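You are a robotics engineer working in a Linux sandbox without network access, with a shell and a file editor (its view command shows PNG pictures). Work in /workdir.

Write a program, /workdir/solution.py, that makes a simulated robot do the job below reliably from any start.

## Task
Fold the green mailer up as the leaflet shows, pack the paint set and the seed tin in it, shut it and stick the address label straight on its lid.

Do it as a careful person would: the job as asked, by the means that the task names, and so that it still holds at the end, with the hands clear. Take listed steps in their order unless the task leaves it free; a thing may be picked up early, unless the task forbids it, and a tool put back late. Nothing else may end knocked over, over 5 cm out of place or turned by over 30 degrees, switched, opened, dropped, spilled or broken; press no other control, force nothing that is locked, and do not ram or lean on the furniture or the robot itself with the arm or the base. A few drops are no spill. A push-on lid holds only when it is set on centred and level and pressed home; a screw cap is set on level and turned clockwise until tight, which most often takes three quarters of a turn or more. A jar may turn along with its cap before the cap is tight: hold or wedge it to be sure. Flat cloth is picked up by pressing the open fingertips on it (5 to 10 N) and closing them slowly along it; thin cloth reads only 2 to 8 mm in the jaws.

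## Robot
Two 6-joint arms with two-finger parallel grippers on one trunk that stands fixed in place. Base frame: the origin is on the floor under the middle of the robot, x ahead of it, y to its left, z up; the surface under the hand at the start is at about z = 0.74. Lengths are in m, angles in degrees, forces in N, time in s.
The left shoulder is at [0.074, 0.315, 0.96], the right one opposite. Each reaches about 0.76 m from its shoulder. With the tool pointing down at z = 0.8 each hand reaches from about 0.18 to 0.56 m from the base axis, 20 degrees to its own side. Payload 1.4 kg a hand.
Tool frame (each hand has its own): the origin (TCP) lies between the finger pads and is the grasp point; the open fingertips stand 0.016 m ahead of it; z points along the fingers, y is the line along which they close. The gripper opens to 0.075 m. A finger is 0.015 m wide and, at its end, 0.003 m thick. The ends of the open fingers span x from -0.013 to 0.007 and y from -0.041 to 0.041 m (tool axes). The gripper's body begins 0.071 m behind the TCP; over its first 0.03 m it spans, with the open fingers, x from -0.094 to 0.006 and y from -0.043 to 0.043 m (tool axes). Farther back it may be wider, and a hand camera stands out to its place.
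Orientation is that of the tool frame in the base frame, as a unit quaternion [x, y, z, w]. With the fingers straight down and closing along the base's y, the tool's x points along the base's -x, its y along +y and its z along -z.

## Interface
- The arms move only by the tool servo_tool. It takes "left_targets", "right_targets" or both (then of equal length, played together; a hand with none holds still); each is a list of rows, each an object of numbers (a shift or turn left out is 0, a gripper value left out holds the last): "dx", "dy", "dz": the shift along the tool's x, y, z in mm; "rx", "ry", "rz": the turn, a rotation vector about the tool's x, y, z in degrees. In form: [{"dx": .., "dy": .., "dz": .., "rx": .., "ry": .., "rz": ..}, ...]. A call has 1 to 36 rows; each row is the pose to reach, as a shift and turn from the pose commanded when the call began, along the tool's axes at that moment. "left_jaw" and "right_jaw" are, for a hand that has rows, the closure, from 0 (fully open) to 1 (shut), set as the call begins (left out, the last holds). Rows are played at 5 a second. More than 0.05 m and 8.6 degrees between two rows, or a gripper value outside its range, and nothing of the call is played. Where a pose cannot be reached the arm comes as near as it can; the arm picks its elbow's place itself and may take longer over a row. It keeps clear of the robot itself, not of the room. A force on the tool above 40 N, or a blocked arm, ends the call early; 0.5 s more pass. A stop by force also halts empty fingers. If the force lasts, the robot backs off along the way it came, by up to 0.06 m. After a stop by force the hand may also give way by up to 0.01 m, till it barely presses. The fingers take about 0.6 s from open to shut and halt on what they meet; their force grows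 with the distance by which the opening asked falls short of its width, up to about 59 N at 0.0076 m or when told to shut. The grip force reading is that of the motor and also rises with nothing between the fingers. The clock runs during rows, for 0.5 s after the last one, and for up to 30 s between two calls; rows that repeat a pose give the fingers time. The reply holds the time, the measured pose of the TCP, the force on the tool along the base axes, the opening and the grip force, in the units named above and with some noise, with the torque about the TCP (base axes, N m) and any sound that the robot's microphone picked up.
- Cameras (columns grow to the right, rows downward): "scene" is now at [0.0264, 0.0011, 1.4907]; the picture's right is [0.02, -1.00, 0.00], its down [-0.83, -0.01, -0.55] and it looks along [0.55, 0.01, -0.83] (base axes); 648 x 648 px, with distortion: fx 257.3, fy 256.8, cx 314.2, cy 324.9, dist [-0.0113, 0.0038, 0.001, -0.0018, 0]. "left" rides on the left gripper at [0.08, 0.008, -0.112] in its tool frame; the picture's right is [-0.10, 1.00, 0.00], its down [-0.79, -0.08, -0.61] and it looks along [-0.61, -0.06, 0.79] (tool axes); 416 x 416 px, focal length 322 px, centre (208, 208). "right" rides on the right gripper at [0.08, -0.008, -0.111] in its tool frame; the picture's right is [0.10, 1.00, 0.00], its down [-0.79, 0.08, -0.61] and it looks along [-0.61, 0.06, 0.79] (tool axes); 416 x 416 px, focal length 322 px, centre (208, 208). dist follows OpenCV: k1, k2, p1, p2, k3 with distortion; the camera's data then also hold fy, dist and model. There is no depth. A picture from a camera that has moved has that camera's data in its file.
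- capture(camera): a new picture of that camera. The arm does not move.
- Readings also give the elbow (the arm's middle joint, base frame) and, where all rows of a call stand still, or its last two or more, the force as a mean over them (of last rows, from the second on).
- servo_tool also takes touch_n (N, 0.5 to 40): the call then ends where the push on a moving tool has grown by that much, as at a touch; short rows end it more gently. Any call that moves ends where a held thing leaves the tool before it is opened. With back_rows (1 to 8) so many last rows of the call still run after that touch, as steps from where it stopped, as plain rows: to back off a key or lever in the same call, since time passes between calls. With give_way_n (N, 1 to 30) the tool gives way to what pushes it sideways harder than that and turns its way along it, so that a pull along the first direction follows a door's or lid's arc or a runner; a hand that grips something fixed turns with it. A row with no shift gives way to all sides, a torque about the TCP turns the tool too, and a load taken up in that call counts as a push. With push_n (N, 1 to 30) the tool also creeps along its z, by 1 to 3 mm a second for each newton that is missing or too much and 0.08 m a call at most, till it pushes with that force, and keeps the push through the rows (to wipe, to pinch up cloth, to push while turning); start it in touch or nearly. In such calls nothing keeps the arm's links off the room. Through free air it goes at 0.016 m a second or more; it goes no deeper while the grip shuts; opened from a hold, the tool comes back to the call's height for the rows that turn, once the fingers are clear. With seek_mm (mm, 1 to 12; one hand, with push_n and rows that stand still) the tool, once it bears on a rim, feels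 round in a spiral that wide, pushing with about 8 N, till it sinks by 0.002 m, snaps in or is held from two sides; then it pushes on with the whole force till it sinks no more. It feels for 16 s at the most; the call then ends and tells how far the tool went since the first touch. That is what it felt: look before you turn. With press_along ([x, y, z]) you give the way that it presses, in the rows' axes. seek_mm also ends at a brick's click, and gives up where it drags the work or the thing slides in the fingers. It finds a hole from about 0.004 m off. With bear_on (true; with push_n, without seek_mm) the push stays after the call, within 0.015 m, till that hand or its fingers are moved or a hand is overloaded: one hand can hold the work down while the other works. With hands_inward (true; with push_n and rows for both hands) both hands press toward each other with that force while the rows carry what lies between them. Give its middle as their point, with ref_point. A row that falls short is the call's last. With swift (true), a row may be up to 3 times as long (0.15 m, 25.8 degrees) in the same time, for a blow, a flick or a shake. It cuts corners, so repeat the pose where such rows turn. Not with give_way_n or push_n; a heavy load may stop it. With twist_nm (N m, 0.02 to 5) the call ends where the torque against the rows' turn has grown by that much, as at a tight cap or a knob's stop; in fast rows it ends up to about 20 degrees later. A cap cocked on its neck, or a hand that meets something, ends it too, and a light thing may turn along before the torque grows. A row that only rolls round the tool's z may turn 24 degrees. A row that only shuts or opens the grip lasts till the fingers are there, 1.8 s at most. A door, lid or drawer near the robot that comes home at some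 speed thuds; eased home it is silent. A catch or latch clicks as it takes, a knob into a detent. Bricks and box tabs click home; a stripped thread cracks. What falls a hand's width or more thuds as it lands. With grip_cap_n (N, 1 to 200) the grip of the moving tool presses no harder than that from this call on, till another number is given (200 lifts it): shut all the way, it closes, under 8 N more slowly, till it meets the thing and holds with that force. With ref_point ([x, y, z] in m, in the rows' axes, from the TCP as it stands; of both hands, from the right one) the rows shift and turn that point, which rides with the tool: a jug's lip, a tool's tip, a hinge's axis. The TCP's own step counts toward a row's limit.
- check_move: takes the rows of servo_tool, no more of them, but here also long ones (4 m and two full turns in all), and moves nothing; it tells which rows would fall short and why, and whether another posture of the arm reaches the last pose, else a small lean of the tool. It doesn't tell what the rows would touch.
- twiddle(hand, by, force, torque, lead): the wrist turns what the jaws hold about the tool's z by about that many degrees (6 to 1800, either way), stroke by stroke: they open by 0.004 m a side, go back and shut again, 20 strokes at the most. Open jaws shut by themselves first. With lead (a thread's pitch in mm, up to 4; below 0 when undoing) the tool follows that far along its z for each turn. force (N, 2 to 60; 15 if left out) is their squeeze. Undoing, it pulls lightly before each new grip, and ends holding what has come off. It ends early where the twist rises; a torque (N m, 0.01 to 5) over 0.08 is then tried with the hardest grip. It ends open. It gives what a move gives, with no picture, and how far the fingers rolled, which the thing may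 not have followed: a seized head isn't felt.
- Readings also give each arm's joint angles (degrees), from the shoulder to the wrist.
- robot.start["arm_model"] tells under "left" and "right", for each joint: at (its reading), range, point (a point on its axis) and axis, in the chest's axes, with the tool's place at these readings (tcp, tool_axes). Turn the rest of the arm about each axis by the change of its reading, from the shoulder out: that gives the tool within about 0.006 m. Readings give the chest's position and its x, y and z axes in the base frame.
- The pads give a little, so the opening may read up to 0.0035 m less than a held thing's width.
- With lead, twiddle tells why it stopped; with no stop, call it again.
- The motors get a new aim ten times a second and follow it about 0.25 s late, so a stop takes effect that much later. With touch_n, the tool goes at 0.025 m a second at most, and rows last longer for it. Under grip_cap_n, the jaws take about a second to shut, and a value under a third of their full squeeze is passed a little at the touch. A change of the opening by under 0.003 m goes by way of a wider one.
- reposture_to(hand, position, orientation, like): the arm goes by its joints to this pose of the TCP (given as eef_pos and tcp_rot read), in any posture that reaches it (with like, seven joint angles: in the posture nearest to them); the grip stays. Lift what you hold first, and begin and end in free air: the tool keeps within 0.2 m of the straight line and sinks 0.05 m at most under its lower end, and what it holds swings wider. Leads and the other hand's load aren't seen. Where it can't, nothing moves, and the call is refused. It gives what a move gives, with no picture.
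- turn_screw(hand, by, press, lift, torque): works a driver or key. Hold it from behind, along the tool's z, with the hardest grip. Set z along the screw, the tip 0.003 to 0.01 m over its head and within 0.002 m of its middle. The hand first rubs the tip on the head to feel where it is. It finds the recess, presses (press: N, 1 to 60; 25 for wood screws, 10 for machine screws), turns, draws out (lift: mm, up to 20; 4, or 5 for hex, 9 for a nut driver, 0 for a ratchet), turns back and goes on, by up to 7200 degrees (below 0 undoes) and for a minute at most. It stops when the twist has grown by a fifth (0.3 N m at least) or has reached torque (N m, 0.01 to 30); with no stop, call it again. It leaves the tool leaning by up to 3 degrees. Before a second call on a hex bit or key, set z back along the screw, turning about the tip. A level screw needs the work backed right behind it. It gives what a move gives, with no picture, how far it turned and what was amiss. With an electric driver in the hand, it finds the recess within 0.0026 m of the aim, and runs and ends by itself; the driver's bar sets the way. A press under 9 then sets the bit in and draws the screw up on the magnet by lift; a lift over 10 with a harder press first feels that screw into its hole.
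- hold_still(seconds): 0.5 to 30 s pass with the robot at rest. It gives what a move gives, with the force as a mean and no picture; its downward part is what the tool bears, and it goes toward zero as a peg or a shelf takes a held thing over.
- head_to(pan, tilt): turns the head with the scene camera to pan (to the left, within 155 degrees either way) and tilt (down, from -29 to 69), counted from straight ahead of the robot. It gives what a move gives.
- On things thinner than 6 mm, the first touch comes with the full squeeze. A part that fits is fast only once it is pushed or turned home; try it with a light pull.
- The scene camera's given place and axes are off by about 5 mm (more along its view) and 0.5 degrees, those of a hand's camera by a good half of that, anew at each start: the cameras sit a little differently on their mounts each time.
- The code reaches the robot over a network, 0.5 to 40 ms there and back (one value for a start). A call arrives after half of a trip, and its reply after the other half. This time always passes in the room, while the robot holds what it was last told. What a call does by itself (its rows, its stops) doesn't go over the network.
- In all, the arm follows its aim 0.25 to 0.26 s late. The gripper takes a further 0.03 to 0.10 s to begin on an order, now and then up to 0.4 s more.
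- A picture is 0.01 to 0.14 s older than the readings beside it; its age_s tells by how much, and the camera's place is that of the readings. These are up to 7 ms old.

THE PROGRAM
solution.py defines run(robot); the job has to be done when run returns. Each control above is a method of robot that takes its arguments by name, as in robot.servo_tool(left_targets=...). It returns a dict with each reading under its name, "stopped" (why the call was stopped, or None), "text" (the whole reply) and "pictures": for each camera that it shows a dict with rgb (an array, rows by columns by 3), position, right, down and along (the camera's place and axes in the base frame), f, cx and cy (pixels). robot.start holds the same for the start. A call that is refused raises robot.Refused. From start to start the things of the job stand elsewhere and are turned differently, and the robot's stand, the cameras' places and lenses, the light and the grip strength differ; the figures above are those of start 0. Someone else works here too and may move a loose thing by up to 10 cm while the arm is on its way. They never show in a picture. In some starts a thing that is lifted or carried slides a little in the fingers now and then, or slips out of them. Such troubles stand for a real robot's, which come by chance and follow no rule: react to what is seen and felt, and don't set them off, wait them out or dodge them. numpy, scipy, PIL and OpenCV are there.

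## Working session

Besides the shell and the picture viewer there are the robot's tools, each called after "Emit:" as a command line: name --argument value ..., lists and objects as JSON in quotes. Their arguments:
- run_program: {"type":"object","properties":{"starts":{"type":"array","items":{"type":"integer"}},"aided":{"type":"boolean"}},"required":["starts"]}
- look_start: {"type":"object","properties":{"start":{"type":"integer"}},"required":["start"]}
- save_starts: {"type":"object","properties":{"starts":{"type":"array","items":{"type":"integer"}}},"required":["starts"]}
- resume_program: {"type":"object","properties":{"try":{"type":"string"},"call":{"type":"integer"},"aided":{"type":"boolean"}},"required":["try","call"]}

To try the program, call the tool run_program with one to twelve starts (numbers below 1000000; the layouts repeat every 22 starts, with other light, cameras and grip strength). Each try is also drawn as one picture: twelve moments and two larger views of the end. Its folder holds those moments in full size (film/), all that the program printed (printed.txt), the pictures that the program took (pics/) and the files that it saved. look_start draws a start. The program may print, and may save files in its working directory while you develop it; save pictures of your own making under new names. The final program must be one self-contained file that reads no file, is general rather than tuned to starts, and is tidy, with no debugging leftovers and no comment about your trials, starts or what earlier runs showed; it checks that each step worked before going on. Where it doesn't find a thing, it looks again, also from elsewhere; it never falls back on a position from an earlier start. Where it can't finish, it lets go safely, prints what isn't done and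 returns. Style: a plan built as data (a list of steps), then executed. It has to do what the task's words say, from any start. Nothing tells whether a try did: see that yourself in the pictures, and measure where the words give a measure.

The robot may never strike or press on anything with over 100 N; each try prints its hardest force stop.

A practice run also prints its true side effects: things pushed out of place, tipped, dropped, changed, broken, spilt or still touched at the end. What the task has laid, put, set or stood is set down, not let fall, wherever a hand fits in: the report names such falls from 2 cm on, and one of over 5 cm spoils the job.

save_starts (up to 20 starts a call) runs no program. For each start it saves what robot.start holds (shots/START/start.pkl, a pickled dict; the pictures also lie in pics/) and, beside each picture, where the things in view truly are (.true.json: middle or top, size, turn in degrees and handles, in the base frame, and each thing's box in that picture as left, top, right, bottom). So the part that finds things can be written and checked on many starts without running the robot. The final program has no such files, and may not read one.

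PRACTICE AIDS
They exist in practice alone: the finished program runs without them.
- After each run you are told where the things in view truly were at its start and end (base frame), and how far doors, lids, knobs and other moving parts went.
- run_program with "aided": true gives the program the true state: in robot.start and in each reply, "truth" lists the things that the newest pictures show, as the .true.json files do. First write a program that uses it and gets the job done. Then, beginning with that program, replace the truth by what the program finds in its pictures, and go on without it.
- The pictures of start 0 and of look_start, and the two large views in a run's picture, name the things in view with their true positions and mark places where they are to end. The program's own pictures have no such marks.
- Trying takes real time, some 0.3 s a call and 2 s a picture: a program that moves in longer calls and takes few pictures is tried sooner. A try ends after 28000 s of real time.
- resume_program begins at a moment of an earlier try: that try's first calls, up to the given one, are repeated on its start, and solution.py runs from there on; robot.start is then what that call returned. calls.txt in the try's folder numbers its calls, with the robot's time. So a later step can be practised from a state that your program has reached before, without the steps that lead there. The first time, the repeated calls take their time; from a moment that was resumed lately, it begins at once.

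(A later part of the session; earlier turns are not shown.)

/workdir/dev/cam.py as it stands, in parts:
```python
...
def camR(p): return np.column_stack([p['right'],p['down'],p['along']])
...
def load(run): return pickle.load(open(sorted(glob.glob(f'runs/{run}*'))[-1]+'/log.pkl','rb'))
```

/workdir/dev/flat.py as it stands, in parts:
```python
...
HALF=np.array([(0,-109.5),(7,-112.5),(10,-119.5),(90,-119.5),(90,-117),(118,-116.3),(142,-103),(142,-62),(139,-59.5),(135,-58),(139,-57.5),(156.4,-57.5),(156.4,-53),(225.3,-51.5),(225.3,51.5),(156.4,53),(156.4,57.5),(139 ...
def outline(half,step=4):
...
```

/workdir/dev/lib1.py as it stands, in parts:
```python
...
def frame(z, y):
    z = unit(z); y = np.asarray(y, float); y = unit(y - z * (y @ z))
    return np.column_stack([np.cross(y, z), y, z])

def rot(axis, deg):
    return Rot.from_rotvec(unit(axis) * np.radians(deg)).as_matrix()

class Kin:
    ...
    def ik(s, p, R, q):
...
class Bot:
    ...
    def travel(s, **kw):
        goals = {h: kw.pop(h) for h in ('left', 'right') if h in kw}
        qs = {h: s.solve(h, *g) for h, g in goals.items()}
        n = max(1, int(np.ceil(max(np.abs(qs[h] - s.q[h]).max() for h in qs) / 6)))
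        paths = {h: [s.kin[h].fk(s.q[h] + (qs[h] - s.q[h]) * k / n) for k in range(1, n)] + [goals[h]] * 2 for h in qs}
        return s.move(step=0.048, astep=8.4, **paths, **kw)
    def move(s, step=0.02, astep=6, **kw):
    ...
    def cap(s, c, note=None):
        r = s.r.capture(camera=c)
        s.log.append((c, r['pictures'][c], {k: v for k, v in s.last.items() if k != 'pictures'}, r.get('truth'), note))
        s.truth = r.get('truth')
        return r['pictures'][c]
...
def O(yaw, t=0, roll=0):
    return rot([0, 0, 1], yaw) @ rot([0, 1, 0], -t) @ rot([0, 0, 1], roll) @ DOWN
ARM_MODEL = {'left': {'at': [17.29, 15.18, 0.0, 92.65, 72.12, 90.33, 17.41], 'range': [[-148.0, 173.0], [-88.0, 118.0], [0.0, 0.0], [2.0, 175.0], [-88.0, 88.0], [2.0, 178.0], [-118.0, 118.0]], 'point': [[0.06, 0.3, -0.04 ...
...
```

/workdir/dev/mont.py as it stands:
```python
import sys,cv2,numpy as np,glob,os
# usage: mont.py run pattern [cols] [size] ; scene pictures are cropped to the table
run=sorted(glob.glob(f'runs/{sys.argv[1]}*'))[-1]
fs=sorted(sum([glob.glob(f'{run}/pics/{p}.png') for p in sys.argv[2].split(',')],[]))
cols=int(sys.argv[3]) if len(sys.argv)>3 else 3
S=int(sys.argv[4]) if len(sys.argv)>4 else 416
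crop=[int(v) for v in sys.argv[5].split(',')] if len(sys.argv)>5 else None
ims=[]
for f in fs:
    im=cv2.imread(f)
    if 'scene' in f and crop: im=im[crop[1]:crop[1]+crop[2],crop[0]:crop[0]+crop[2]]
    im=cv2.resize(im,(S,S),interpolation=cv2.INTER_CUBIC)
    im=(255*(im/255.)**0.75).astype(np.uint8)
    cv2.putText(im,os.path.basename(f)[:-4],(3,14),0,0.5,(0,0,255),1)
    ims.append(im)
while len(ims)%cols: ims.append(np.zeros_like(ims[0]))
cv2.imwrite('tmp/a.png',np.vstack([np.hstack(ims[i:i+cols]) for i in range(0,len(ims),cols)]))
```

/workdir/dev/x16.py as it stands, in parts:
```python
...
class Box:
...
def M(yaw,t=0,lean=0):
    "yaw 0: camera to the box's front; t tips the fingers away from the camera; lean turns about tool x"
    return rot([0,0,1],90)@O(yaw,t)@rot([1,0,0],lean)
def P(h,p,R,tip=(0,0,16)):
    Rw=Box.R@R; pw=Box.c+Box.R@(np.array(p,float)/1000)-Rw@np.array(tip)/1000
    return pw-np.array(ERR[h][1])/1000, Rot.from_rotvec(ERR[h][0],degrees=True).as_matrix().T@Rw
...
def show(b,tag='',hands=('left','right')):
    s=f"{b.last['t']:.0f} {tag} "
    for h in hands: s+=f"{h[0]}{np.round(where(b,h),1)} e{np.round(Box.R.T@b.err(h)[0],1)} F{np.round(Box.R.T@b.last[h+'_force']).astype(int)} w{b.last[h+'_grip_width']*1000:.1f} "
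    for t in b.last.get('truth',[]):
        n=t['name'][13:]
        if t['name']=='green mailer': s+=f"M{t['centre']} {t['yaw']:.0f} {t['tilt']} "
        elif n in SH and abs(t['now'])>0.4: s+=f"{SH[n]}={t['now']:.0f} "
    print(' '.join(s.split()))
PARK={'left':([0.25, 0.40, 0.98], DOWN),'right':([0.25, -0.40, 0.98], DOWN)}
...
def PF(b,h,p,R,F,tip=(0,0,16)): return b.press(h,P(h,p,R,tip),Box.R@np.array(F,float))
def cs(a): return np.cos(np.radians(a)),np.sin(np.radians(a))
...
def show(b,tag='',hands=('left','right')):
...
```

View /workdir/runs/018_start16/film.png

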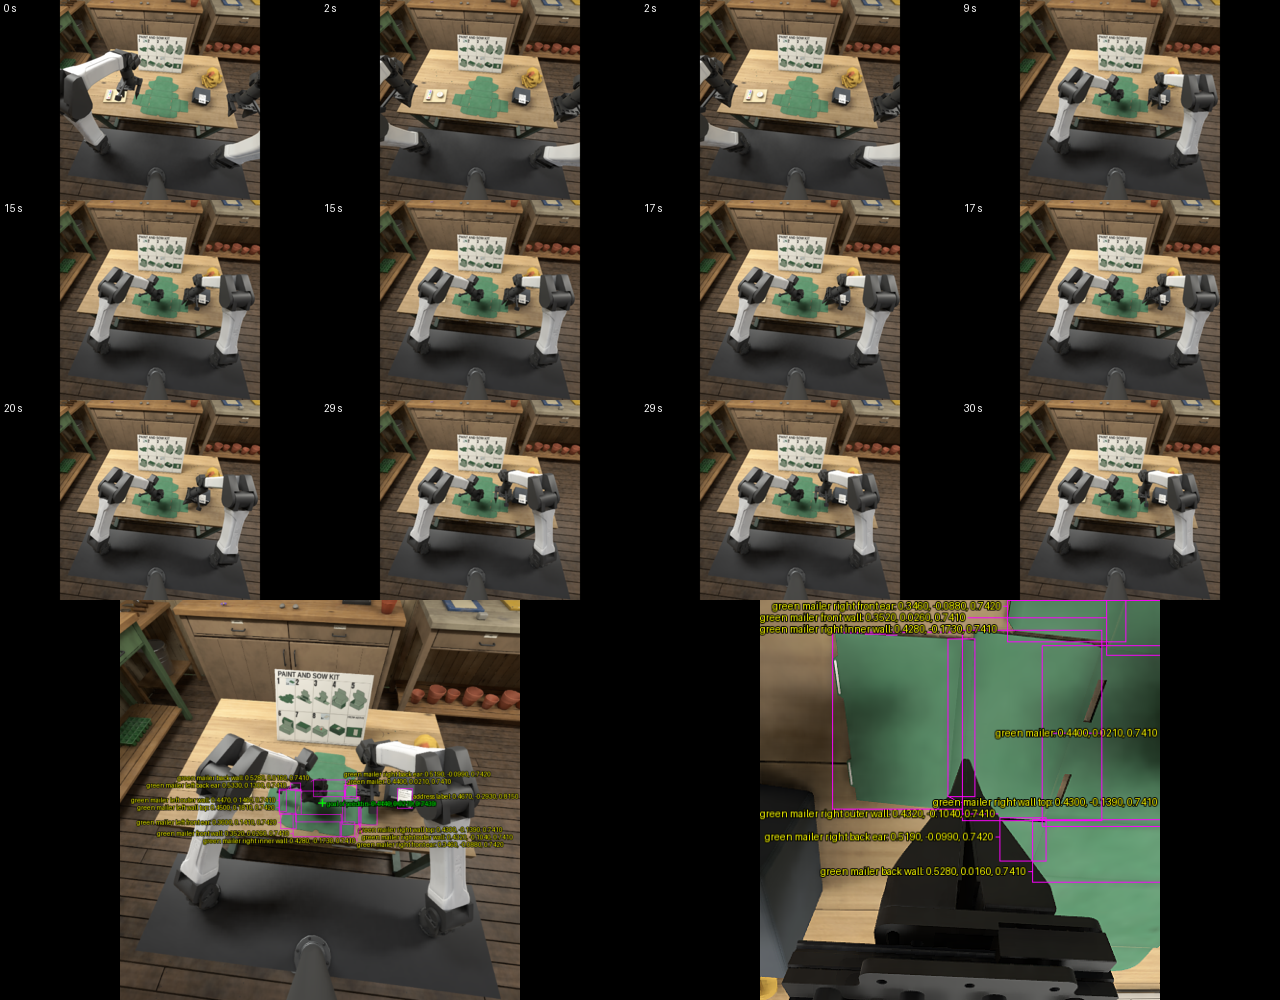

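```bash
cd /workdir; cat > dev/e6.py <<'EOF'
def main(b):
    b.travel(**PARK,right_jaw=1,left_jaw=0.6); b.cap('scene')
    RH=M(90,38);tip=(3,15,16);L=['left']
    def RW(l):
        c,s=cs(l); return frame([s,0,-c],[-c,0,-s])@rot([0,1,0],-12)
    b.travel(right=P('right',[10,0,30],RH),left=P('left',[-237,0,25],RW(10),tip))
    b.move(right=[P('right',[10,0,9],RH),PF(b,'right',[10,0,6],RH,[0,0,-13])],left=[P('left',[-237,0,3],RW(10),tip),PF(b,'left',[-237,0,0],RW(10),[0,0,-3],tip)],step=0.008);show(b,'down')
    b.move(left=PF(b,'left',[-225,0,0],RW(10),[6,0,-1],tip),step=0.004);show(b,'in');b.cap('left')
    for a in (10,20,35,50):
        c,s=cs(a); f=5 if a<30 else 3
        b.move(left=PF(b,'left',[-160-65*c,0,65*s],RW(10+a*0.4),[f*c+s,0,-f*s+c],tip),step=0.004);show(b,f'a{a}',L)
    b.cap('left');b.cap('scene')
    c,s=cs(55)
    b.move(left=P('left',[-160-42*c,0,42*s+3],RW(30),tip),step=0.004);show(b,'under',L)
    b.move(left=[P('left',[-160-42*c,0,42*s+3],RW(30),(0,1.5,16))]*3,step=0.004,left_jaw=1);show(b,'pinch',L);b.cap('left');b.cap('scene')
    def at(o,i,r=42):
        c,s=cs(o);c2,s2=cs(o+i)
        return P('left',[-93.1-66*c-r*c2,0,1.4+66*s+r*s2],RW(90-o-i))
    def rel(tag):
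        show(b,tag,L)
        b.move(left=[b.cmd['left']]*4,left_jaw=0.3);show(b,'  open',L)
        b.last=b.r.hold_still(seconds=4);show(b,'  4s',[])
    b.move(left=[at(0,a) for a in (60,70,80,90)],step=0.006);rel('i90')
    b.move(left=[b.cmd['left']]*4,left_jaw=1)
    b.move(left=[at(0,a) for a in (100,110,120)],step=0.006);rel('i120');b.cap('left');b.cap('scene')
    b.move(left=[b.cmd['left']]*4,left_jaw=1)
    b.move(left=[at(0,90),at(15,60),at(30,40),at(45,20),at(60,10),at(75,0)],step=0.006);rel('o75');b.cap('left');b.cap('scene')
EOF
cat dev/lib1.py dev/x16.py dev/e6.py > solution.py
```

```text
(no output)
```

Emit:
run_program --starts '[16]' --aided true

```text
start 16: the program ran to its end; ended at 52 s after 49 calls; force stops 0; side effects: kit box is still touched; picture: runs/019_start16/film.png
truly, at the start (base frame, m): green mailer middle [0.44, 0.021, 0.741], turned -94.0 degrees; paint set middle [0.459, 0.448, 0.758], turned 6.0 degrees; green mailer inside top [0.444, 0.021, 0.743], turned -94.0 degrees; seed tin middle [0.468, 0.358, 0.758], turned 6.0 degrees; address label middle [0.467, -0.293, 0.815], turned -100.0 degrees; green mailer left front ear middle [0.36, 0.141, 0.741], turned to -0.0 degrees (shut 90.0, open 0.0); green mailer left wall top middle [0.45, 0.181, 0.741], turned to 0.0 degrees (shut 90.0, open 0.0); green mailer left inner wall middle [0.452, 0.215, 0.741], turned to 0.0 degrees (shut 90.0, open 0.0); green mailer left outer wall middle [0.447, 0.146, 0.741], turned to -0.0 degrees (shut 90.0, open 0.0); green mailer front wall middle [0.352, 0.026, 0.741], turned to 0.0 degrees (shut 90.0, open 0.0); green mailer left back ear middle [0.533, 0.13, 0.741], turned to 0.0 degrees (shut 90.0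, open 0.0); label feeder middle [0.511, -0.301, 0.777], turned -100.0 degrees; gift board middle [0.464, 0.4, 0.744], turned 6.0 degrees; green mailer back wall middle [0.528, 0.016, 0.741], turned to -0.0 degrees (shut 90.0, open 0.0); green mailer right inner wall middle [0.428, -0.173, 0.741], turned to 0.0 degrees (shut 90.0, open 0.0); green mailer right front ear middle [0.346, -0.088, 0.741], turned to -0.0 degrees (shut 90.0, open 0.0)
truly, at the end (base frame, m): green mailer middle [0.44, 0.021, 0.741], turned -94.0 degrees; paint set middle [0.459, 0.448, 0.758], turned 6.0 degrees; green mailer inside top [0.444, 0.021, 0.743], turned -94.0 degrees; seed tin middle [0.468, 0.358, 0.758], turned 6.0 degrees; green mailer front wall middle [0.352, 0.027, 0.741], turned to 0.0 degrees (shut 90.0, open 0.0); green mailer back wall middle [0.528, 0.016, 0.741], turned to 0.0 degrees (shut 90.0, open 0.0); green mailer right outer wall middle [0.432, -0.103, 0.741], turned to 0.0 degrees (shut 90.0, open 0.0); green mailer left outer wall middle [0.448, 0.146, 0.742], turned to 0.1 degrees (shut 90.0, open 0.0); green mailer left wall top middle [0.45, 0.181, 0.742], turned to -0.2 degrees (shut 90.0, open 0.0); green mailer right front ear middle [0.346, -0.088, 0.742], turned to 0.0 degrees (shut 90.0, open 0.0); green mailer right back ear middle [0.519, -0.099, 0.741], turned to 0.0 degrees (shut 90.0, open 0.0); green mailer left inner wall middle [0.452, 0.215, 0.742], turned to -0.1 degrees (shut 90.0, open 0.0); green mailer right wall top middle [0.43, -0.138, 0.742], turned to -0.0 degrees (shut 90.0, open 0.0); green mailer left front ear middle [0.361, 0.141, 0.742], turned to 0.0 degrees (shut 90.0, open 0.0); green mailer left back ear middle [0.534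, 0.131, 0.742], turned to 0.0 degrees (shut 90.0, open 0.0); green mailer right inner wall middle [0.428, -0.172, 0.742], turned to -0.0 degrees (shut 90.0, open 0.0)
truly, parts that move: green mailer left front ear turns from 90 (shut) to 0 (open) degrees: -0 at the start, -0 to -0 on the way, 0 at the end; green mailer left wall top turns from 90 (shut) to 0 (open) degrees: 0 at the start, -0.2 to 6.2 on the way, -0.2 at the end; green mailer left inner wall turns from 90 (shut) to 0 (open) degrees: 0 at the start, -0.1 to 5.8 on the way, -0.1 at the end; green mailer left outer wall turns from 90 (shut) to 0 (open) degrees: -0 at the start, -0 to 5.3 on the way, 0.1 at the end; green mailer front wall turns from 90 (shut) to 0 (open) degrees: 0 at the start, 0 to 0 on the way, 0 at the end; green mailer left back ear turns from 90 (shut) to 0 (open) degrees: 0 at the start, 0 to 0 on the way, 0 at the end; green mailer back wall turns from 90 (shut) to 0 (open) degrees: -0 at the start, -0 to -0 on the way, 0 at the end; green mailer right inner wall turns from 90 (shut) to 0 (open) degrees: 0 at the start, 0 to 0 on the way, -0 at the end
```

```bash
cd /workdir; cat $(ls -d runs/* | tail -1)/out.txt
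```

```text
10 down l[-223,3,5] F[0.5,0.3,-3.9] w30 r[12,1,9] F[-1.6,0.6,-15.1] w0 M[0,0,1] -94 0
13 in l[-208,2,6] F[5.8,0.3,-2.6] w31 r[11,0,9] F[-1.4,0.6,-14.8] w0 M[0,0,1] -94 0
14 a10 l[-209,3,11] F[4.7,-0.5,2.5] w31 M[0,0,1] -94 0 Lo=2
16 a20 l[-208,2,23] F[5.0,-0.2,1.2] w31 M[0,0,1] -94 0 Li=3 Lt=4 Lo=3
17 a35 l[-208,3,36] F[4.1,-0.4,2.0] w30 M[0,0,1] -94 0 Li=6 Lt=6 Lo=5
18 a50 l[-180,-3,53] F[-0.3,-0.2,1.1] w30 M[0,0,1] -94 0
20 under l[-172,5,48] F[0.4,0.3,-1.2] w30 M[0,0,1] -94 0
21 pinch l[-181,2,41] F[-0.1,-0.2,0.2] w0 M[0,0,1] -94 0
23 i90 l[-159,1,45] F[-0.0,-0.1,-0.6] w0 M[0,0,1] -94 0
25 open l[-159,0,43] F[-0.1,-0.2,0.5] w53 M[0,0,1] -94 0
29 4s M[0,0,1] -94 0
33 i120 l[-138,0,39] F[-0.2,-0.1,-0.2] w0 M[0,0,1] -94 0
35 open l[-137,1,39] F[-0.1,0.1,-0.4] w53 M[0,0,1] -94 0
39 4s M[0,0,1] -94 0
46 o75 l[-122,0,105] F[-0.2,-0.2,0.0] w0 M[0,0,1] -94 0
48 open l[-122,1,106] F[0.1,-0.0,-0.4] w52 M[0,0,1] -94 0
52 4s M[0,0,1] -94 0
```

```bash
cd /workdir; ls runs/019_start16/pics | grep png; python3 dev/mont.py 019 '01*left,02*left' 3 500
```

```text
000_left.png
000_right.png
000_scene.png
003_scene.png
011_left.png
021_left.png
022_scene.png
027_left.png
028_scene.png
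043_left.png
044_scene.png
054_left.png
055_scene.png
```

View /workdir/tmp/a.png

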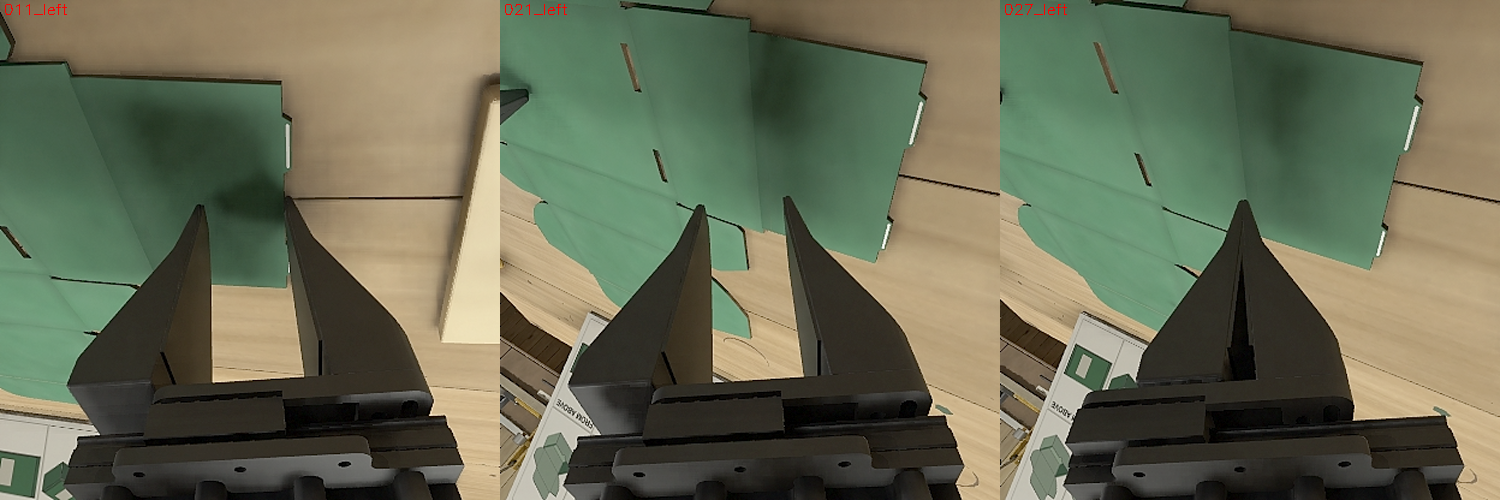

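```bash
cd /workdir; cat dev/cam.py dev/flat.py dev/t2.py; python3 - <<'EOF'
import pickle,glob
for r in sorted(glob.glob('/workdir/runs/*')):
    try:
        L=pickle.load(open(r+'/log.pkl','rb')); print(r[-11:],''.join(l[0][0] for l in L))
    except Exception as e: print(r,e)
print({k:(v if k!='rgb' else v.shape) for k,v in L[1][1].items()}); print(L[1][2].keys())
EOF
```

```text
import numpy as np,cv2,pickle,json,glob
def camR(p): return np.column_stack([p['right'],p['down'],p['along']])
def project(p,X,R=None,t=None):
    R=camR(p) if R is None else R; t=np.array(p['position']) if t is None else t
    c=(X-t)@R; x=c[...,0]/c[...,2]; y=c[...,1]/c[...,2]
    if 'dist' in p:
        k1,k2,p1,p2,k3=p['dist']; r=x*x+y*y; g=1+r*(k1+r*(k2+r*k3))
        x,y=x*g+2*p1*x*y+p2*(r+2*x*x), y*g+p1*(r+2*y*y)+2*p2*x*y
    return np.stack([p['f']*x+p['cx'],p.get('fy',p['f'])*y+p['cy']],-1)
def load(run): return pickle.load(open(sorted(glob.glob(f'runs/{run}*'))[-1]+'/log.pkl','rb'))
from scipy.optimize import least_squares
from scipy.ndimage import map_coordinates
from scipy.spatial.transform import Rotation as Rot
HALF=np.array([(0,-109.5),(7,-112.5),(10,-119.5),(90,-119.5),(90,-117),(118,-116.3),(142,-103),(142,-62),(139,-59.5),(135,-58),(139,-57.5),(156.4,-57.5),(156.4,-53),(225.3,-51.5),(225.3,51.5),(156.4,53),(156.4,57.5),(139,57.5),(135,58),(139,59.5),(142,62),(142,103),(118,116.3),(88,118),(88,121),(100,126),(113,136),(126,152),(136,170),(136,204),(82,224),(82,229),(77,229),(77,268),(72,280),(60,285),(0,285)],float)
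def outline(half,step=4):
    P=np.vstack([half,(half*[-1,1])[-2:0:-1]]);X=[];N=[]
    for a,b in zip(P,np.roll(P,-1,0)):
        l=np.linalg.norm(b-a)
        if l<10: continue
        t=(b-a)/l
        for s in np.linspace(3,l-3,max(1,int(l/step))):
            x=a+t*s
            if abs(x[0])<105 and 110<x[1]<130: continue
            X.append(x);N.append([t[1],-t[0]])
    X=np.array(X);N=np.array(N)
    return np.c_[X/1000,0*X[:,0]],np.c_[N,0*X[:,0]],P
def green(rgb):
    f=rgb.astype(np.float32); return (f[...,1]-f[...,0])/(f.sum(-1)+60)
def fit_flat(p,Rm,c,half=HALF,ranges=(50,30,16,8,4,4),x0=None):
    X,N,_=outline(half);X=X@Rm.T+c;N=N@Rm.T
    f=p['rgb'].astype(np.float32)
    G=cv2.GaussianBlur(f[...,1]-f[...,0],(0,0),0.7);V=f.max(-1)
    R0=camR(p);t0=np.array(p['position']);x=np.zeros(6) if x0 is None else x0
    pr=lambda x,X:project(p,X,Rot.from_rotvec(x[:3]).as_matrix()@R0,t0+x[3:])
    front=((X-t0)@R0)[:,2]>0.03;X=X[front];N=N[front]
    H,W=G.shape
    for rg in ranges:
        u=pr(x,X);T=np.cross([0,0,1],N);d=pr(x,X+T*1e-3)-u;n=np.c_[d[:,1],-d[:,0]];n/=np.linalg.norm(n,axis=1)[:,None]
        n*=np.sign(((pr(x,X+N*1e-3)-u)*n).sum(1))[:,None]
        s=np.arange(-rg-4,rg+4.01,0.5);S=u[:,None]+s[None,:,None]*n[:,None]
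        g=map_coordinates(G,[S[...,1],S[...,0]],order=1,cval=np.nan);v=map_coordinates(V,[S[...,1],S[...,0]],order=1)
        e=g[:,7:-9]-g[:,9:-7]
        ok=(g[:,:-16]>20)&(g[:,16:]<-10)&(v[:,16:]>70)
        e=np.where(ok,np.nan_to_num(e),0);ss=s[8:-8]
        j=(e*np.exp(-0.5*(ss/rg)**2)).argmax(1);good=e.max(1)>5
        w=e*(np.abs(ss[None]-ss[j][:,None])<=1.5);off=(w*ss).sum(1)/(w.sum(1)+1e-9)
        tgt=(u+off[:,None]*n)[good];ng=n[good];Xg=X[good]
        if good.sum()<10: return None
        r=least_squares(lambda x:np.r_[((pr(x,Xg)-tgt)*ng).sum(1),x[:3]/0.08,x[3:]/0.015],x,loss='cauchy',f_scale=max(0.5,rg/6));x=r.x
    return x,good.sum(),np.median(np.abs(r.fun)),(Xg,tgt,ng)
exec(open('dev/lib1.py').read());exec(open('dev/cam.py').read());exec(open('dev/flat.py').read())
np.set_printoptions(suppress=True,linewidth=160)
L=load('005')
Rm=rot([0,0,1],-93.6);c=np.array([0.44,0.021,0.7428])
K={h:Kin(ARM_MODEL[h],np.array([0,0,0.96]),np.eye(3)) for h in('left','right')}
for h in K:
    V=[l for l in L[1:21] if l[0]==h];k=K[h]
    def campose(l,x):
        q=np.array(l[2][h+'_joint angles'])[[0,1,3,4,5,6]]
        p0,R0,P,W=k.fk(q,True)
        lever=np.array([np.cross(P[5]-P[i],[0,0,-1])@W[i] for i in range(6)])
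        dq=x[:6].copy();dq[1:4]+=x[12:15]*lever[1:4]/[0.4,0.3,0.1]
        p1,R1=k.fk(q+dq)
        p=l[1];Rc=R0.T@camR(p);tc=R0.T@(p['position']-p0)
        return R1@Rot.from_rotvec(x[6:9],degrees=True).as_matrix()@Rc,p1+R1@(tc+x[9:12]/1000),p1-p0,np.array(l[2][h+'_eef_pos'])-p0
    x=np.zeros(15);use=[0,2,4]
    for it in range(4):
        M={}
        for i,l in enumerate(V):
            if it==0 and i not in use: continue
            R,t,_,_=campose(l,x);x0=np.r_[Rot.from_matrix(R@camR(l[1]).T).as_rotvec(),t-l[1]['position']]
            r=fit_flat(l[1],Rm,c,x0=x0,**({'ranges':(8,4)} if it else {}))
            if r: M[i]=r[3]
        def res(x,parts=False):
            o=[((project(V[i][1],m[0],*campose(V[i],x)[:2])-m[1])*m[2]).sum(1) for i,m in M.items()]
            return o if parts else np.r_[np.concatenate(o),x[:6]/3,x[6:9]/0.2,x[9:12]/2,x[12:]/0.5]
        x=least_squares(res,x,loss='soft_l1').x
    print(h,np.round(x,2))
    for i,o in zip(M,res(x,True)): print('  ',i,len(o),round(np.sqrt(np.mean(o**2)),2),np.round(campose(V[i],x)[2]*1000,1),np.round(campose(V[i],x)[3]*1000,1))
/workdir/runs/003_start16 [Errno 2] No such file or directory: '/workdir/runs/003_start16/log.pkl'
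004_start16 srrrrrrrrrrrrlllllllllrrrrrrs
005_start16 srrrrrrrrrrllllllllllrrrrrrs
006_start16 srlrrr
007_start16 s
008_start16 srrrrrr
009_start16 srrrrr
010_start16 srrl
011_start16 srrrr
012_start16 sr
013_start16 sr
014_start16 srrls
015_start16 s
016_start16 
017_start16 
018_start16 srrsrs
019_start16 sllslslsls
{'position': array([0.3503, 0.26  , 0.8519]), 'right': array([ 0.1082,  0.9716, -0.2105]), 'down': array([0.6644, 0.0868, 0.7423]), 'along': array([ 0.7395, -0.2202, -0.6362]), 'f': 321.5, 'cx': 208.0, 'cy': 208.0, 'age_s': 0.108, 'rgb': (416, 416, 3)}
dict_keys(['stopped', 'text', 't', 'left_eef_pos', 'left_tcp_rot', 'left_force', 'left_ft_torque', 'left_grip_width', 'left_grasp_force', 'left_joint angles', 'left_elbow', 'right_eef_pos', 'right_tcp_rot', 'right_force', 'right_ft_torque', 'right_grip_width', 'right_grasp_force', 'right_joint angles', 'right_elbow', "left joints allow a turn about the tool's z of", 'chest position', 'chest axes', 'head pan, tilt', 'truth'])
```

```bash
cd /workdir; cat > dev/g7.py <<'EOF'
exec(open('dev/lib1.py').read());exec(open('dev/x16.py').read());exec(open('dev/cam.py').read());exec(open('dev/flat.py').read())
K={h:Kin(ARM_MODEL[h],np.array([0,0,0.96]),np.eye(3)) for h in('left','right')}
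rng=np.random.default_rng(1);X,N,_=outline(HALF);X=X@Box.R.T+Box.c
out={}
for h,sg in (('left',1),('right',-1)):
    L=[]
    while len(L)<32:
        p=np.array([rng.uniform(.3,.58),sg*rng.uniform(-.1,.17),rng.uniform(.8,.88)])
        R=O(rng.uniform(-130,130),rng.uniform(-40,30))@rot([1,0,0],rng.uniform(-45,45))
        k=K[h];az=np.degrees(np.arctan2(p[1]-k.pt[0][1],p[0]-k.pt[0][0]))*k.ax[0][2]
        q,e=k.ik(p,R,[az,30,90,40,90,0])
        if e>2e-4 or (q<k.rng[:,0]+4).any() or (q>k.rng[:,1]-4).any(): continue
        c=p+R@[.08,0,-.112];w=p+R@[-.044,0,-.17]
        if min(c[0],w[0])<.26 or c[2]<.88 or max(c[0],w[0])>.63: continue
        Rc=R@np.array([[-.1*sg,1,0],[-.79,-.08*sg,-.61],[-.61,-.06*sg,.79]]).T
        v=(X-c)@Rc;u=v[:,:2]/v[:,2:]*322
        vis=(v[:,2]>0)&(abs(u[:,0])<200)&(u[:,1]>-200)&(u[:,1]<40)
        if vis.sum()<90: continue
        L.append((np.round(p,3).tolist(),np.round(Rot.from_matrix(R).as_rotvec(),3).tolist()))
    out[h]=L
open('dev/e7.py','w').write('POSES='+repr(out)+'''
def main(b):
    b.travel(**PARK,right_jaw=1,left_jaw=1); b.cap('scene')
    for h,sg in (('left',-1),('right',1)):
        for p,r in POSES[h]:
            try: b.travel(**{h:(np.array(p),Rot.from_rotvec(r).as_matrix())})
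            except Unreachable as e: print('skip',str(e)[:80]);continue
            b.cap(h,'free')
        for R in (M(0,0),M(sg*90,0)):
            p=[sg*165,-85,0]
            b.travel(**{h:P(h,[p[0],p[1],70],R)})
            for d in ([15,0,0],[-15,0,0],[0,15,0],[0,-15,0],[0,0,15],[0,0,-15]):
                b.move(**{h:[P(h,np.add(p,d)+[0,0,35],R),P(h,np.add(p,[0,0,35]),R)]},step=0.008);b.cap(h,('from',d))
            b.move(**{h:P(h,np.add(p,[0,0,3]),R)},step=0.006)
            for F in ([0,0,-4],[0,0,-12],[5,0,-12],[-5,0,-12],[0,5,-12],[0,-5,-12],[0,0,-4]):
                b.move(**{h:PF(b,h,p,R,F)},step=0.008);b.cap(h,('load',F));show(b,str(F),[h])
            b.move(**{h:[P(h,p,R),P(h,np.add(p,[0,0,70]),R)]})
        b.travel(**{h:PARK[h]})
''')
EOF
python3 dev/g7.py && sed -i "s/s.log.append((c, r\['pictures'\]\[c\], {k: v for k, v in s.last.items() if k != 'pictures'}/s.log.append((c, r['pictures'][c], {k: v for k, v in {**s.last, **r, 'cmdq': dict(s.q)}.items() if k != 'pictures'}/" dev/lib1.py && grep -c cmdq dev/lib1.py; cat dev/lib1.py dev/x16.py dev/e7.py > solution.py
```

```text
1
```

Emit:
run_program --starts '[16]' --aided true

```text
start 16: the program ran to its end; ended at 326 s after 371 calls; force stops 0; side effects: none; picture: runs/020_start16/film.png
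truly, at the start (base frame, m): green mailer middle [0.44, 0.021, 0.741], turned -94.0 degrees; paint set middle [0.459, 0.448, 0.758], turned 6.0 degrees; green mailer inside top [0.444, 0.021, 0.743], turned -94.0 degrees; seed tin middle [0.468, 0.358, 0.758], turned 6.0 degrees; address label middle [0.467, -0.293, 0.815], turned -100.0 degrees; green mailer left front ear middle [0.36, 0.141, 0.741], turned to -0.0 degrees (shut 90.0, open 0.0); green mailer left wall top middle [0.45, 0.181, 0.741], turned to 0.0 degrees (shut 90.0, open 0.0); green mailer left inner wall middle [0.452, 0.215, 0.741], turned to 0.0 degrees (shut 90.0, open 0.0); green mailer left outer wall middle [0.447, 0.146, 0.741], turned to -0.0 degrees (shut 90.0, open 0.0); green mailer front wall middle [0.352, 0.026, 0.741], turned to 0.0 degrees (shut 90.0, open 0.0); green mailer left back ear middle [0.533, 0.13, 0.741], turned to 0.0 degrees (shut 90.0, open 0.0); label feeder middle [0.511, -0.301, 0.777], turned -100.0 degrees; gift board middle [0.464, 0.4, 0.744], turned 6.0 degrees; green mailer back wall middle [0.528, 0.016, 0.741], turned to -0.0 degrees (shut 90.0, open 0.0); green mailer right inner wall middle [0.428, -0.173, 0.741], turned to 0.0 degrees (shut 90.0, open 0.0); green mailer right front ear middle [0.346, -0.088, 0.741], turned to -0.0 degrees (shut 90.0, open 0.0)
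truly, at the end (base frame, m): green mailer middle [0.44, 0.021, 0.741], turned -94.0 degrees; paint set middle [0.459, 0.448, 0.758], turned 6.0 degrees; green mailer inside top [0.444, 0.021, 0.743], turned -94.0 degrees; seed tin middle [0.468, 0.358, 0.758], turned 6.0 degrees; address label middle [0.467, -0.293, 0.815], turned -100.0 degrees; gift board middle [0.464, 0.4, 0.744], turned 6.0 degrees; label feeder middle [0.511, -0.301, 0.777], turned -100.0 degrees; green mailer left inner wall middle [0.452, 0.215, 0.741], turned to 0.0 degrees (shut 90.0, open 0.0); green mailer right inner wall middle [0.428, -0.173, 0.741], turned to 0.0 degrees (shut 90.0, open 0.0); green mailer left front ear middle [0.36, 0.141, 0.741], turned to -0.0 degrees (shut 90.0, open 0.0); green mailer left wall top middle [0.45, 0.181, 0.741], turned to 0.0 degrees (shut 90.0, open 0.0); green mailer right wall top middle [0.43, -0.139, 0.741], turned to 0.0 degrees (shut 90.0, open 0.0); green mailer right front ear middle [0.346, -0.088, 0.741], turned to -0.0 degrees (shut 90.0, open 0.0); green mailer left outer wall middle [0.447, 0.146, 0.741], turned to -0.0 degrees (shut 90.0, open 0.0); green mailer right outer wall middle [0.432, -0.104, 0.741], turned to -0.0 degrees (shut 90.0, open 0.0)
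truly, parts that move: green mailer left front ear turns from 90 (shut) to 0 (open) degrees: -0 at the start, -0 to -0 on the way, -0 at the end; green mailer left wall top turns from 90 (shut) to 0 (open) degrees: 0 at the start, 0 to 0 on the way, 0 at the end; green mailer left inner wall turns from 90 (shut) to 0 (open) degrees: 0 at the start, 0 to 0 on the way, 0 at the end; green mailer left outer wall turns from 90 (shut) to 0 (open) degrees: -0 at the start, -0 to -0 on the way, -0 at the end; green mailer front wall turns from 90 (shut) to 0 (open) degrees: 0 at the start, 0 to 0 on the way, 0 at the end; green mailer left back ear turns from 90 (shut) to 0 (open) degrees: 0 at the start, 0 to 0 on the way, 0 at the end; green mailer back wall turns from 90 (shut) to 0 (open) degrees: -0 at the start, -0 to -0 on the way, -0 at the end; green mailer right inner wall turns from 90 (shut) to 0 (open) degrees: 0 at the start, 0 to 0 on the way, 0 at the end
```

```bash
cd /workdir; cat $(ls -d runs/* | tail -1)/out.txt | cut -c1-70
```

```text
skip left hand would fall short: row 32, 33, 34, 35, 36 (row 32: joint
skip left hand would fall short: row 32, 33, 34, 35, 36 (row 32: joint
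121 [0,0,-4] l[-165,-84,-1] F[-0.1,-0.1,-3.6] w0 M[0,0,1] -94 0
122 [0,0,-12] l[-166,-84,-1] F[0.0,-0.1,-11.3] w0 M[0,0,1] -94 0
123 [5,0,-12] l[-161,-85,-1] F[4.6,0.1,-11.2] w0 M[0,0,1] -94 0
125 [-5,0,-12] l[-167,-84,-1] F[-4.8,-0.0,-11.5] w0 M[0,0,1] -94 0
127 [0,5,-12] l[-165,-82,-1] F[0.1,4.8,-11.3] w0 M[0,0,1] -94 0
130 [0,-5,-12] l[-164,-88,-1] F[-0.1,-4.8,-11.2] w0 M[0,0,1] -94 0
131 [0,0,-4] l[-165,-84,0] F[-0.0,-0.1,-3.7] w0 M[0,0,1] -94 0
147 [0,0,-4] l[-164,-87,-2] F[-0.1,0.1,-2.9] w0 M[0,0,1] -94 0
148 [0,0,-12] l[-164,-88,-3] F[-0.1,0.1,-10.4] w0 M[0,0,1] -94 0
150 [5,0,-12] l[-161,-88,-3] F[4.6,0.0,-10.6] w0 M[0,0,1] -94 0
152 [-5,0,-12] l[-168,-88,-3] F[-4.6,-0.1,-10.2] w0 M[0,0,1] -94 0
154 [0,5,-12] l[-164,-85,-2] F[0.0,4.8,-10.3] w0 M[0,0,1] -94 0
157 [0,-5,-12] l[-165,-91,-3] F[-0.1,-4.9,-10.4] w0 M[0,0,1] -94 0
159 [0,0,-4] l[-165,-87,-2] F[-0.0,0.0,-2.8] w0 M[0,0,1] -94 0
skip right hand would fall short: row 30, 31, 32, 33 (row 30: joint 6 
skip right hand would fall short: row 29, 30, 31 (row 29: the arm can'
281 [0,0,-4] r[166,-86,-1] F[-0.1,-0.0,-3.4] w0 M[0,0,1] -94 0
282 [0,0,-12] r[167,-86,-3] F[-0.0,-0.0,-10.4] w0 M[0,0,1] -94 0
284 [5,0,-12] r[169,-88,-3] F[4.6,0.0,-10.6] w0 M[0,0,1] -94 0
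286 [-5,0,-12] r[163,-87,-2] F[-4.7,0.2,-10.4] w0 M[0,0,1] -94 0
287 [0,5,-12] r[168,-84,-2] F[-0.2,4.8,-11.1] w0 M[0,0,1] -94 0
290 [0,-5,-12] r[165,-90,-2] F[0.3,-4.7,-10.3] w0 M[0,0,1] -94 0
292 [0,0,-4] r[165,-86,-1] F[-0.1,0.0,-3.1] w0 M[0,0,1] -94 0
308 [0,0,-4] r[165,-88,-2] F[0.2,0.2,-2.6] w0 M[0,0,1] -94 0
309 [0,0,-12] r[165,-88,-3] F[0.3,0.1,-10.1] w0 M[0,0,1] -94 0
311 [5,0,-12] r[168,-90,-3] F[4.9,0.1,-10.1] w0 M[0,0,1] -94 0
313 [-5,0,-12] r[162,-89,-3] F[-4.4,0.1,-10.2] w0 M[0,0,1] -94 0
315 [0,5,-12] r[166,-86,-3] F[-0.0,4.7,-10.0] w0 M[0,0,1] -94 0
317 [0,-5,-12] r[163,-92,-4] F[0.6,-4.6,-10.3] w0 M[0,0,1] -94 0
319 [0,0,-4] r[165,-88,-2] F[0.2,0.1,-2.9] w0 M[0,0,1] -94 0
```

```bash
cd /workdir; cat > dev/flat2.py <<'EOF'
from scipy.optimize import least_squares
from scipy.ndimage import map_coordinates
from scipy.spatial.transform import Rotation as Rot
HALF=np.array([(0,-109.5),(4,-110.3),(7,-112.4),(9.2,-115.5),(10,-119.5),(90,-119.5),(90,-117),(118,-116.3),(142,-103),(142,-62),(139,-59.5),(93,-59.5),(93,-57.5),(156.4,-57.5),(156.4,-53),(225.3,-51.5),(225.3,-40),(229,-38),(229,-21),(225.3,-19),(225.3,19),(229,21),(229,38),(225.3,40),(225.3,51.5),(156.4,53),(156.4,57.5),(93,57.5),(93,59.5),(139,59.5),(142,62),(142,103),(118,116.3),(90,117),(90,119.6),(82,119.6),(82,122),(100,126),(113,136),(126,152),(136,170),(136,204),(82,224),(82,229),(77,229),(77,268),(72,280),(60,285),(0,285)],float)
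def sdf(half):
    P=np.vstack([half,(half*[-1,1])[-2:0:-1]]);m=np.zeros((3200,3200),np.uint8)
    cv2.fillPoly(m,[np.round((P+400)*4*16).astype(np.int32)],1,shift=4)
    m=cv2.morphologyEx(m,cv2.MORPH_CLOSE,np.ones((13,13),np.uint8))
    return (cv2.distanceTransform(1-m,cv2.DIST_L2,0)-cv2.distanceTransform(m,cv2.DIST_L2,0)+m)/4
SD=sdf(HALF)
def feats(p):
    f=cv2.GaussianBlur(p['rgb'].astype(np.float32),(0,0),0.7);G=f[...,1]-f[...,0];n=G/(f.sum(-1)+40)
    g=(n>0.05);tb=(n<-0.02)&(f.max(-1)>75)
    k=np.ones((5,5),np.uint8);hi=cv2.dilate(G,k);mid=G-(hi-10)/2
    m=((mid>0)&cv2.dilate(g.astype(np.uint8),np.ones((3,3),np.uint8)).astype(bool))
    near=cv2.dilate(tb.astype(np.uint8),np.ones((15,15),np.uint8))>0
    E=[]
    for ax in (0,1):
        a=m!=np.roll(m,-1,ax);a[-1]=0;a[:,-1]=0;y,x=np.nonzero(a&near);m2=np.roll(mid,-1,ax)
        t=np.clip(mid[y,x]/(mid[y,x]-m2[y,x]+1e-9),0,1);E.append(np.c_[x+t*(ax==1),y+t*(ax==0)])
    S=lambda m:np.argwhere(cv2.erode(m.astype(np.uint8),k)[::10,::10])[:,::-1]*10.
    return np.vstack(E),S(g),S(tb)
def back(p,U,R,t,Rm,c):
    d=np.c_[(U-[p['cx'],p['cy']])/p['f'],np.ones(len(U))]@R.T
    s=(c[2]-t[2])/np.minimum(d[:,2],-0.05)
    return ((t+d*s[:,None]-c)@Rm)[:,:2]*1000
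def look(X): return map_coordinates(SD,[(X[:,1]+400)*4,(X[:,0]+400)*4],order=1,mode='nearest')
def fit_pose(p,R0,t0,piv,Rm,c):
    E,Gs,Ts=feats(p)
    pose=lambda x:(Rot.from_rotvec(x[:3],degrees=True).as_matrix()@R0,piv+Rot.from_rotvec(x[:3],degrees=True).apply(t0-piv)+x[3:]/1000)
    sd=lambda x,U:look(back(p,U,*pose(x),Rm,c))
    x=np.zeros(6)
    def scale(U):
        X=back(p,U,*pose(x),Rm,c);return np.maximum(np.linalg.norm(back(p,U+[0,1],*pose(x),Rm,c)-X,axis=1),np.linalg.norm(back(p,U+[1,0],*pose(x),Rm,c)-X,axis=1))
    E,Gs,Ts=[U[(scale(U)<3)&(sd(x,U)<70)] for U in (E,Gs,Ts)]
    E=E[::2]
    for fs in (20,6,2,0.7):
        w=[1/scale(U) for U in (E,Gs,Ts)]
        r=least_squares(lambda x:np.r_[sd(x,E)*w[0],np.maximum(0,sd(x,Gs))*w[1],np.minimum(0,sd(x,Ts))*w[2],x[:3]*fs/2,x[3:]*fs/8],x,loss='cauchy',f_scale=fs,diff_step=None,x_scale=[1,1,1,3,3,3],max_nfev=40);x=r.x
    e=np.abs(r.fun[:len(E)])
    return x,pose(x),E,np.median(e),(e<1).mean(),r.jac.T@r.jac
EOF
cat > dev/t4.py <<'EOF'
exec(open('dev/lib1.py').read());exec(open('dev/cam.py').read());exec(open('dev/flat2.py').read())
np.set_printoptions(suppress=True,linewidth=160)
L=load('020');Rm=rot([0,0,1],-93.6);c=np.array([0.44,0.021,0.7428]);out=[]
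im=np.full((1300,1450,3),255,np.uint8)
P=np.vstack([HALF,(HALF*[-1,1])[-2:0:-1]]);tp=lambda X:np.c_[X[:,0]*3+725,880-X[:,1]*3]
for l in L[1:]:
    p=l[1];h=l[0]
    x,pose,E,med,inl,H=fit_pose(p,camR(p),np.array(p['position']),np.array(l[2][h+'_eef_pos']),Rm,c)
    out.append((h,x,pose,E,med,inl,H))
    if inl>0.7:
        for u in tp(back(p,E,*pose,Rm,c)).round().astype(int):
            if 0<=u[0]<1450 and 0<=u[1]<1300: im[u[1],u[0]]=np.maximum(im[u[1],u[0]].astype(int)-70,0)
print([round(float(o[5]),1) for o in out])
for u in tp(P): cv2.circle(im,tuple(u.round().astype(int).tolist()),3,(0,0,255),1)
cv2.imwrite('tmp/a.png',im);pickle.dump(out,open('tmp/poses20.pkl','wb'))
EOF
time python3 dev/t4.py
```

```text
[0.7, 0.3, 0.6, 0.8, 0.6, 0.7, 0.7, 0.7, 0.6, 0.7, 0.7, 0.7, 0.7, 0.7, 0.8, 0.7, 0.8, 0.7, 0.7, 0.5, 1.0, 0.7, 0.7, 0.9, 0.8, 0.8, 0.6, 0.7, 0.7, 0.8, 0.6, 0.5, 0.7, 0.6, 0.6, 0.6, 0.8, 0.7, 0.7, 0.8, 0.8, 0.6, 0.8, 0.4, 0.4, 0.5, 0.4, 0.5, 0.4, 0.4, 0.4, 0.4, 0.4, 0.4, 0.4, 0.4, 0.6, 0.4, 0.8, 0.7, 0.8, 0.7, 0.8, 0.7, 0.8, 0.6, 0.5, 0.7, 0.9, 0.9, 0.9, 0.3, 0.8, 0.7, 0.8, 0.6, 0.8, 0.6, 0.8, 0.2, 0.7, 0.7, 0.7, 0.7, 0.9, 0.8, 0.6, 0.6, 0.6, 0.6, 0.6, 0.6, 0.5, 0.5, 0.5, 0.5, 0.5, 0.5, 0.5, 0.6, 0.1, 0.7, 0.1, 0.4, 0.6, 0.6, 0.7, 0.7, 0.5, 0.6, 0.7, 0.7]
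real	0m15.276s
user	0m17.967s
sys	0m0.140s
```

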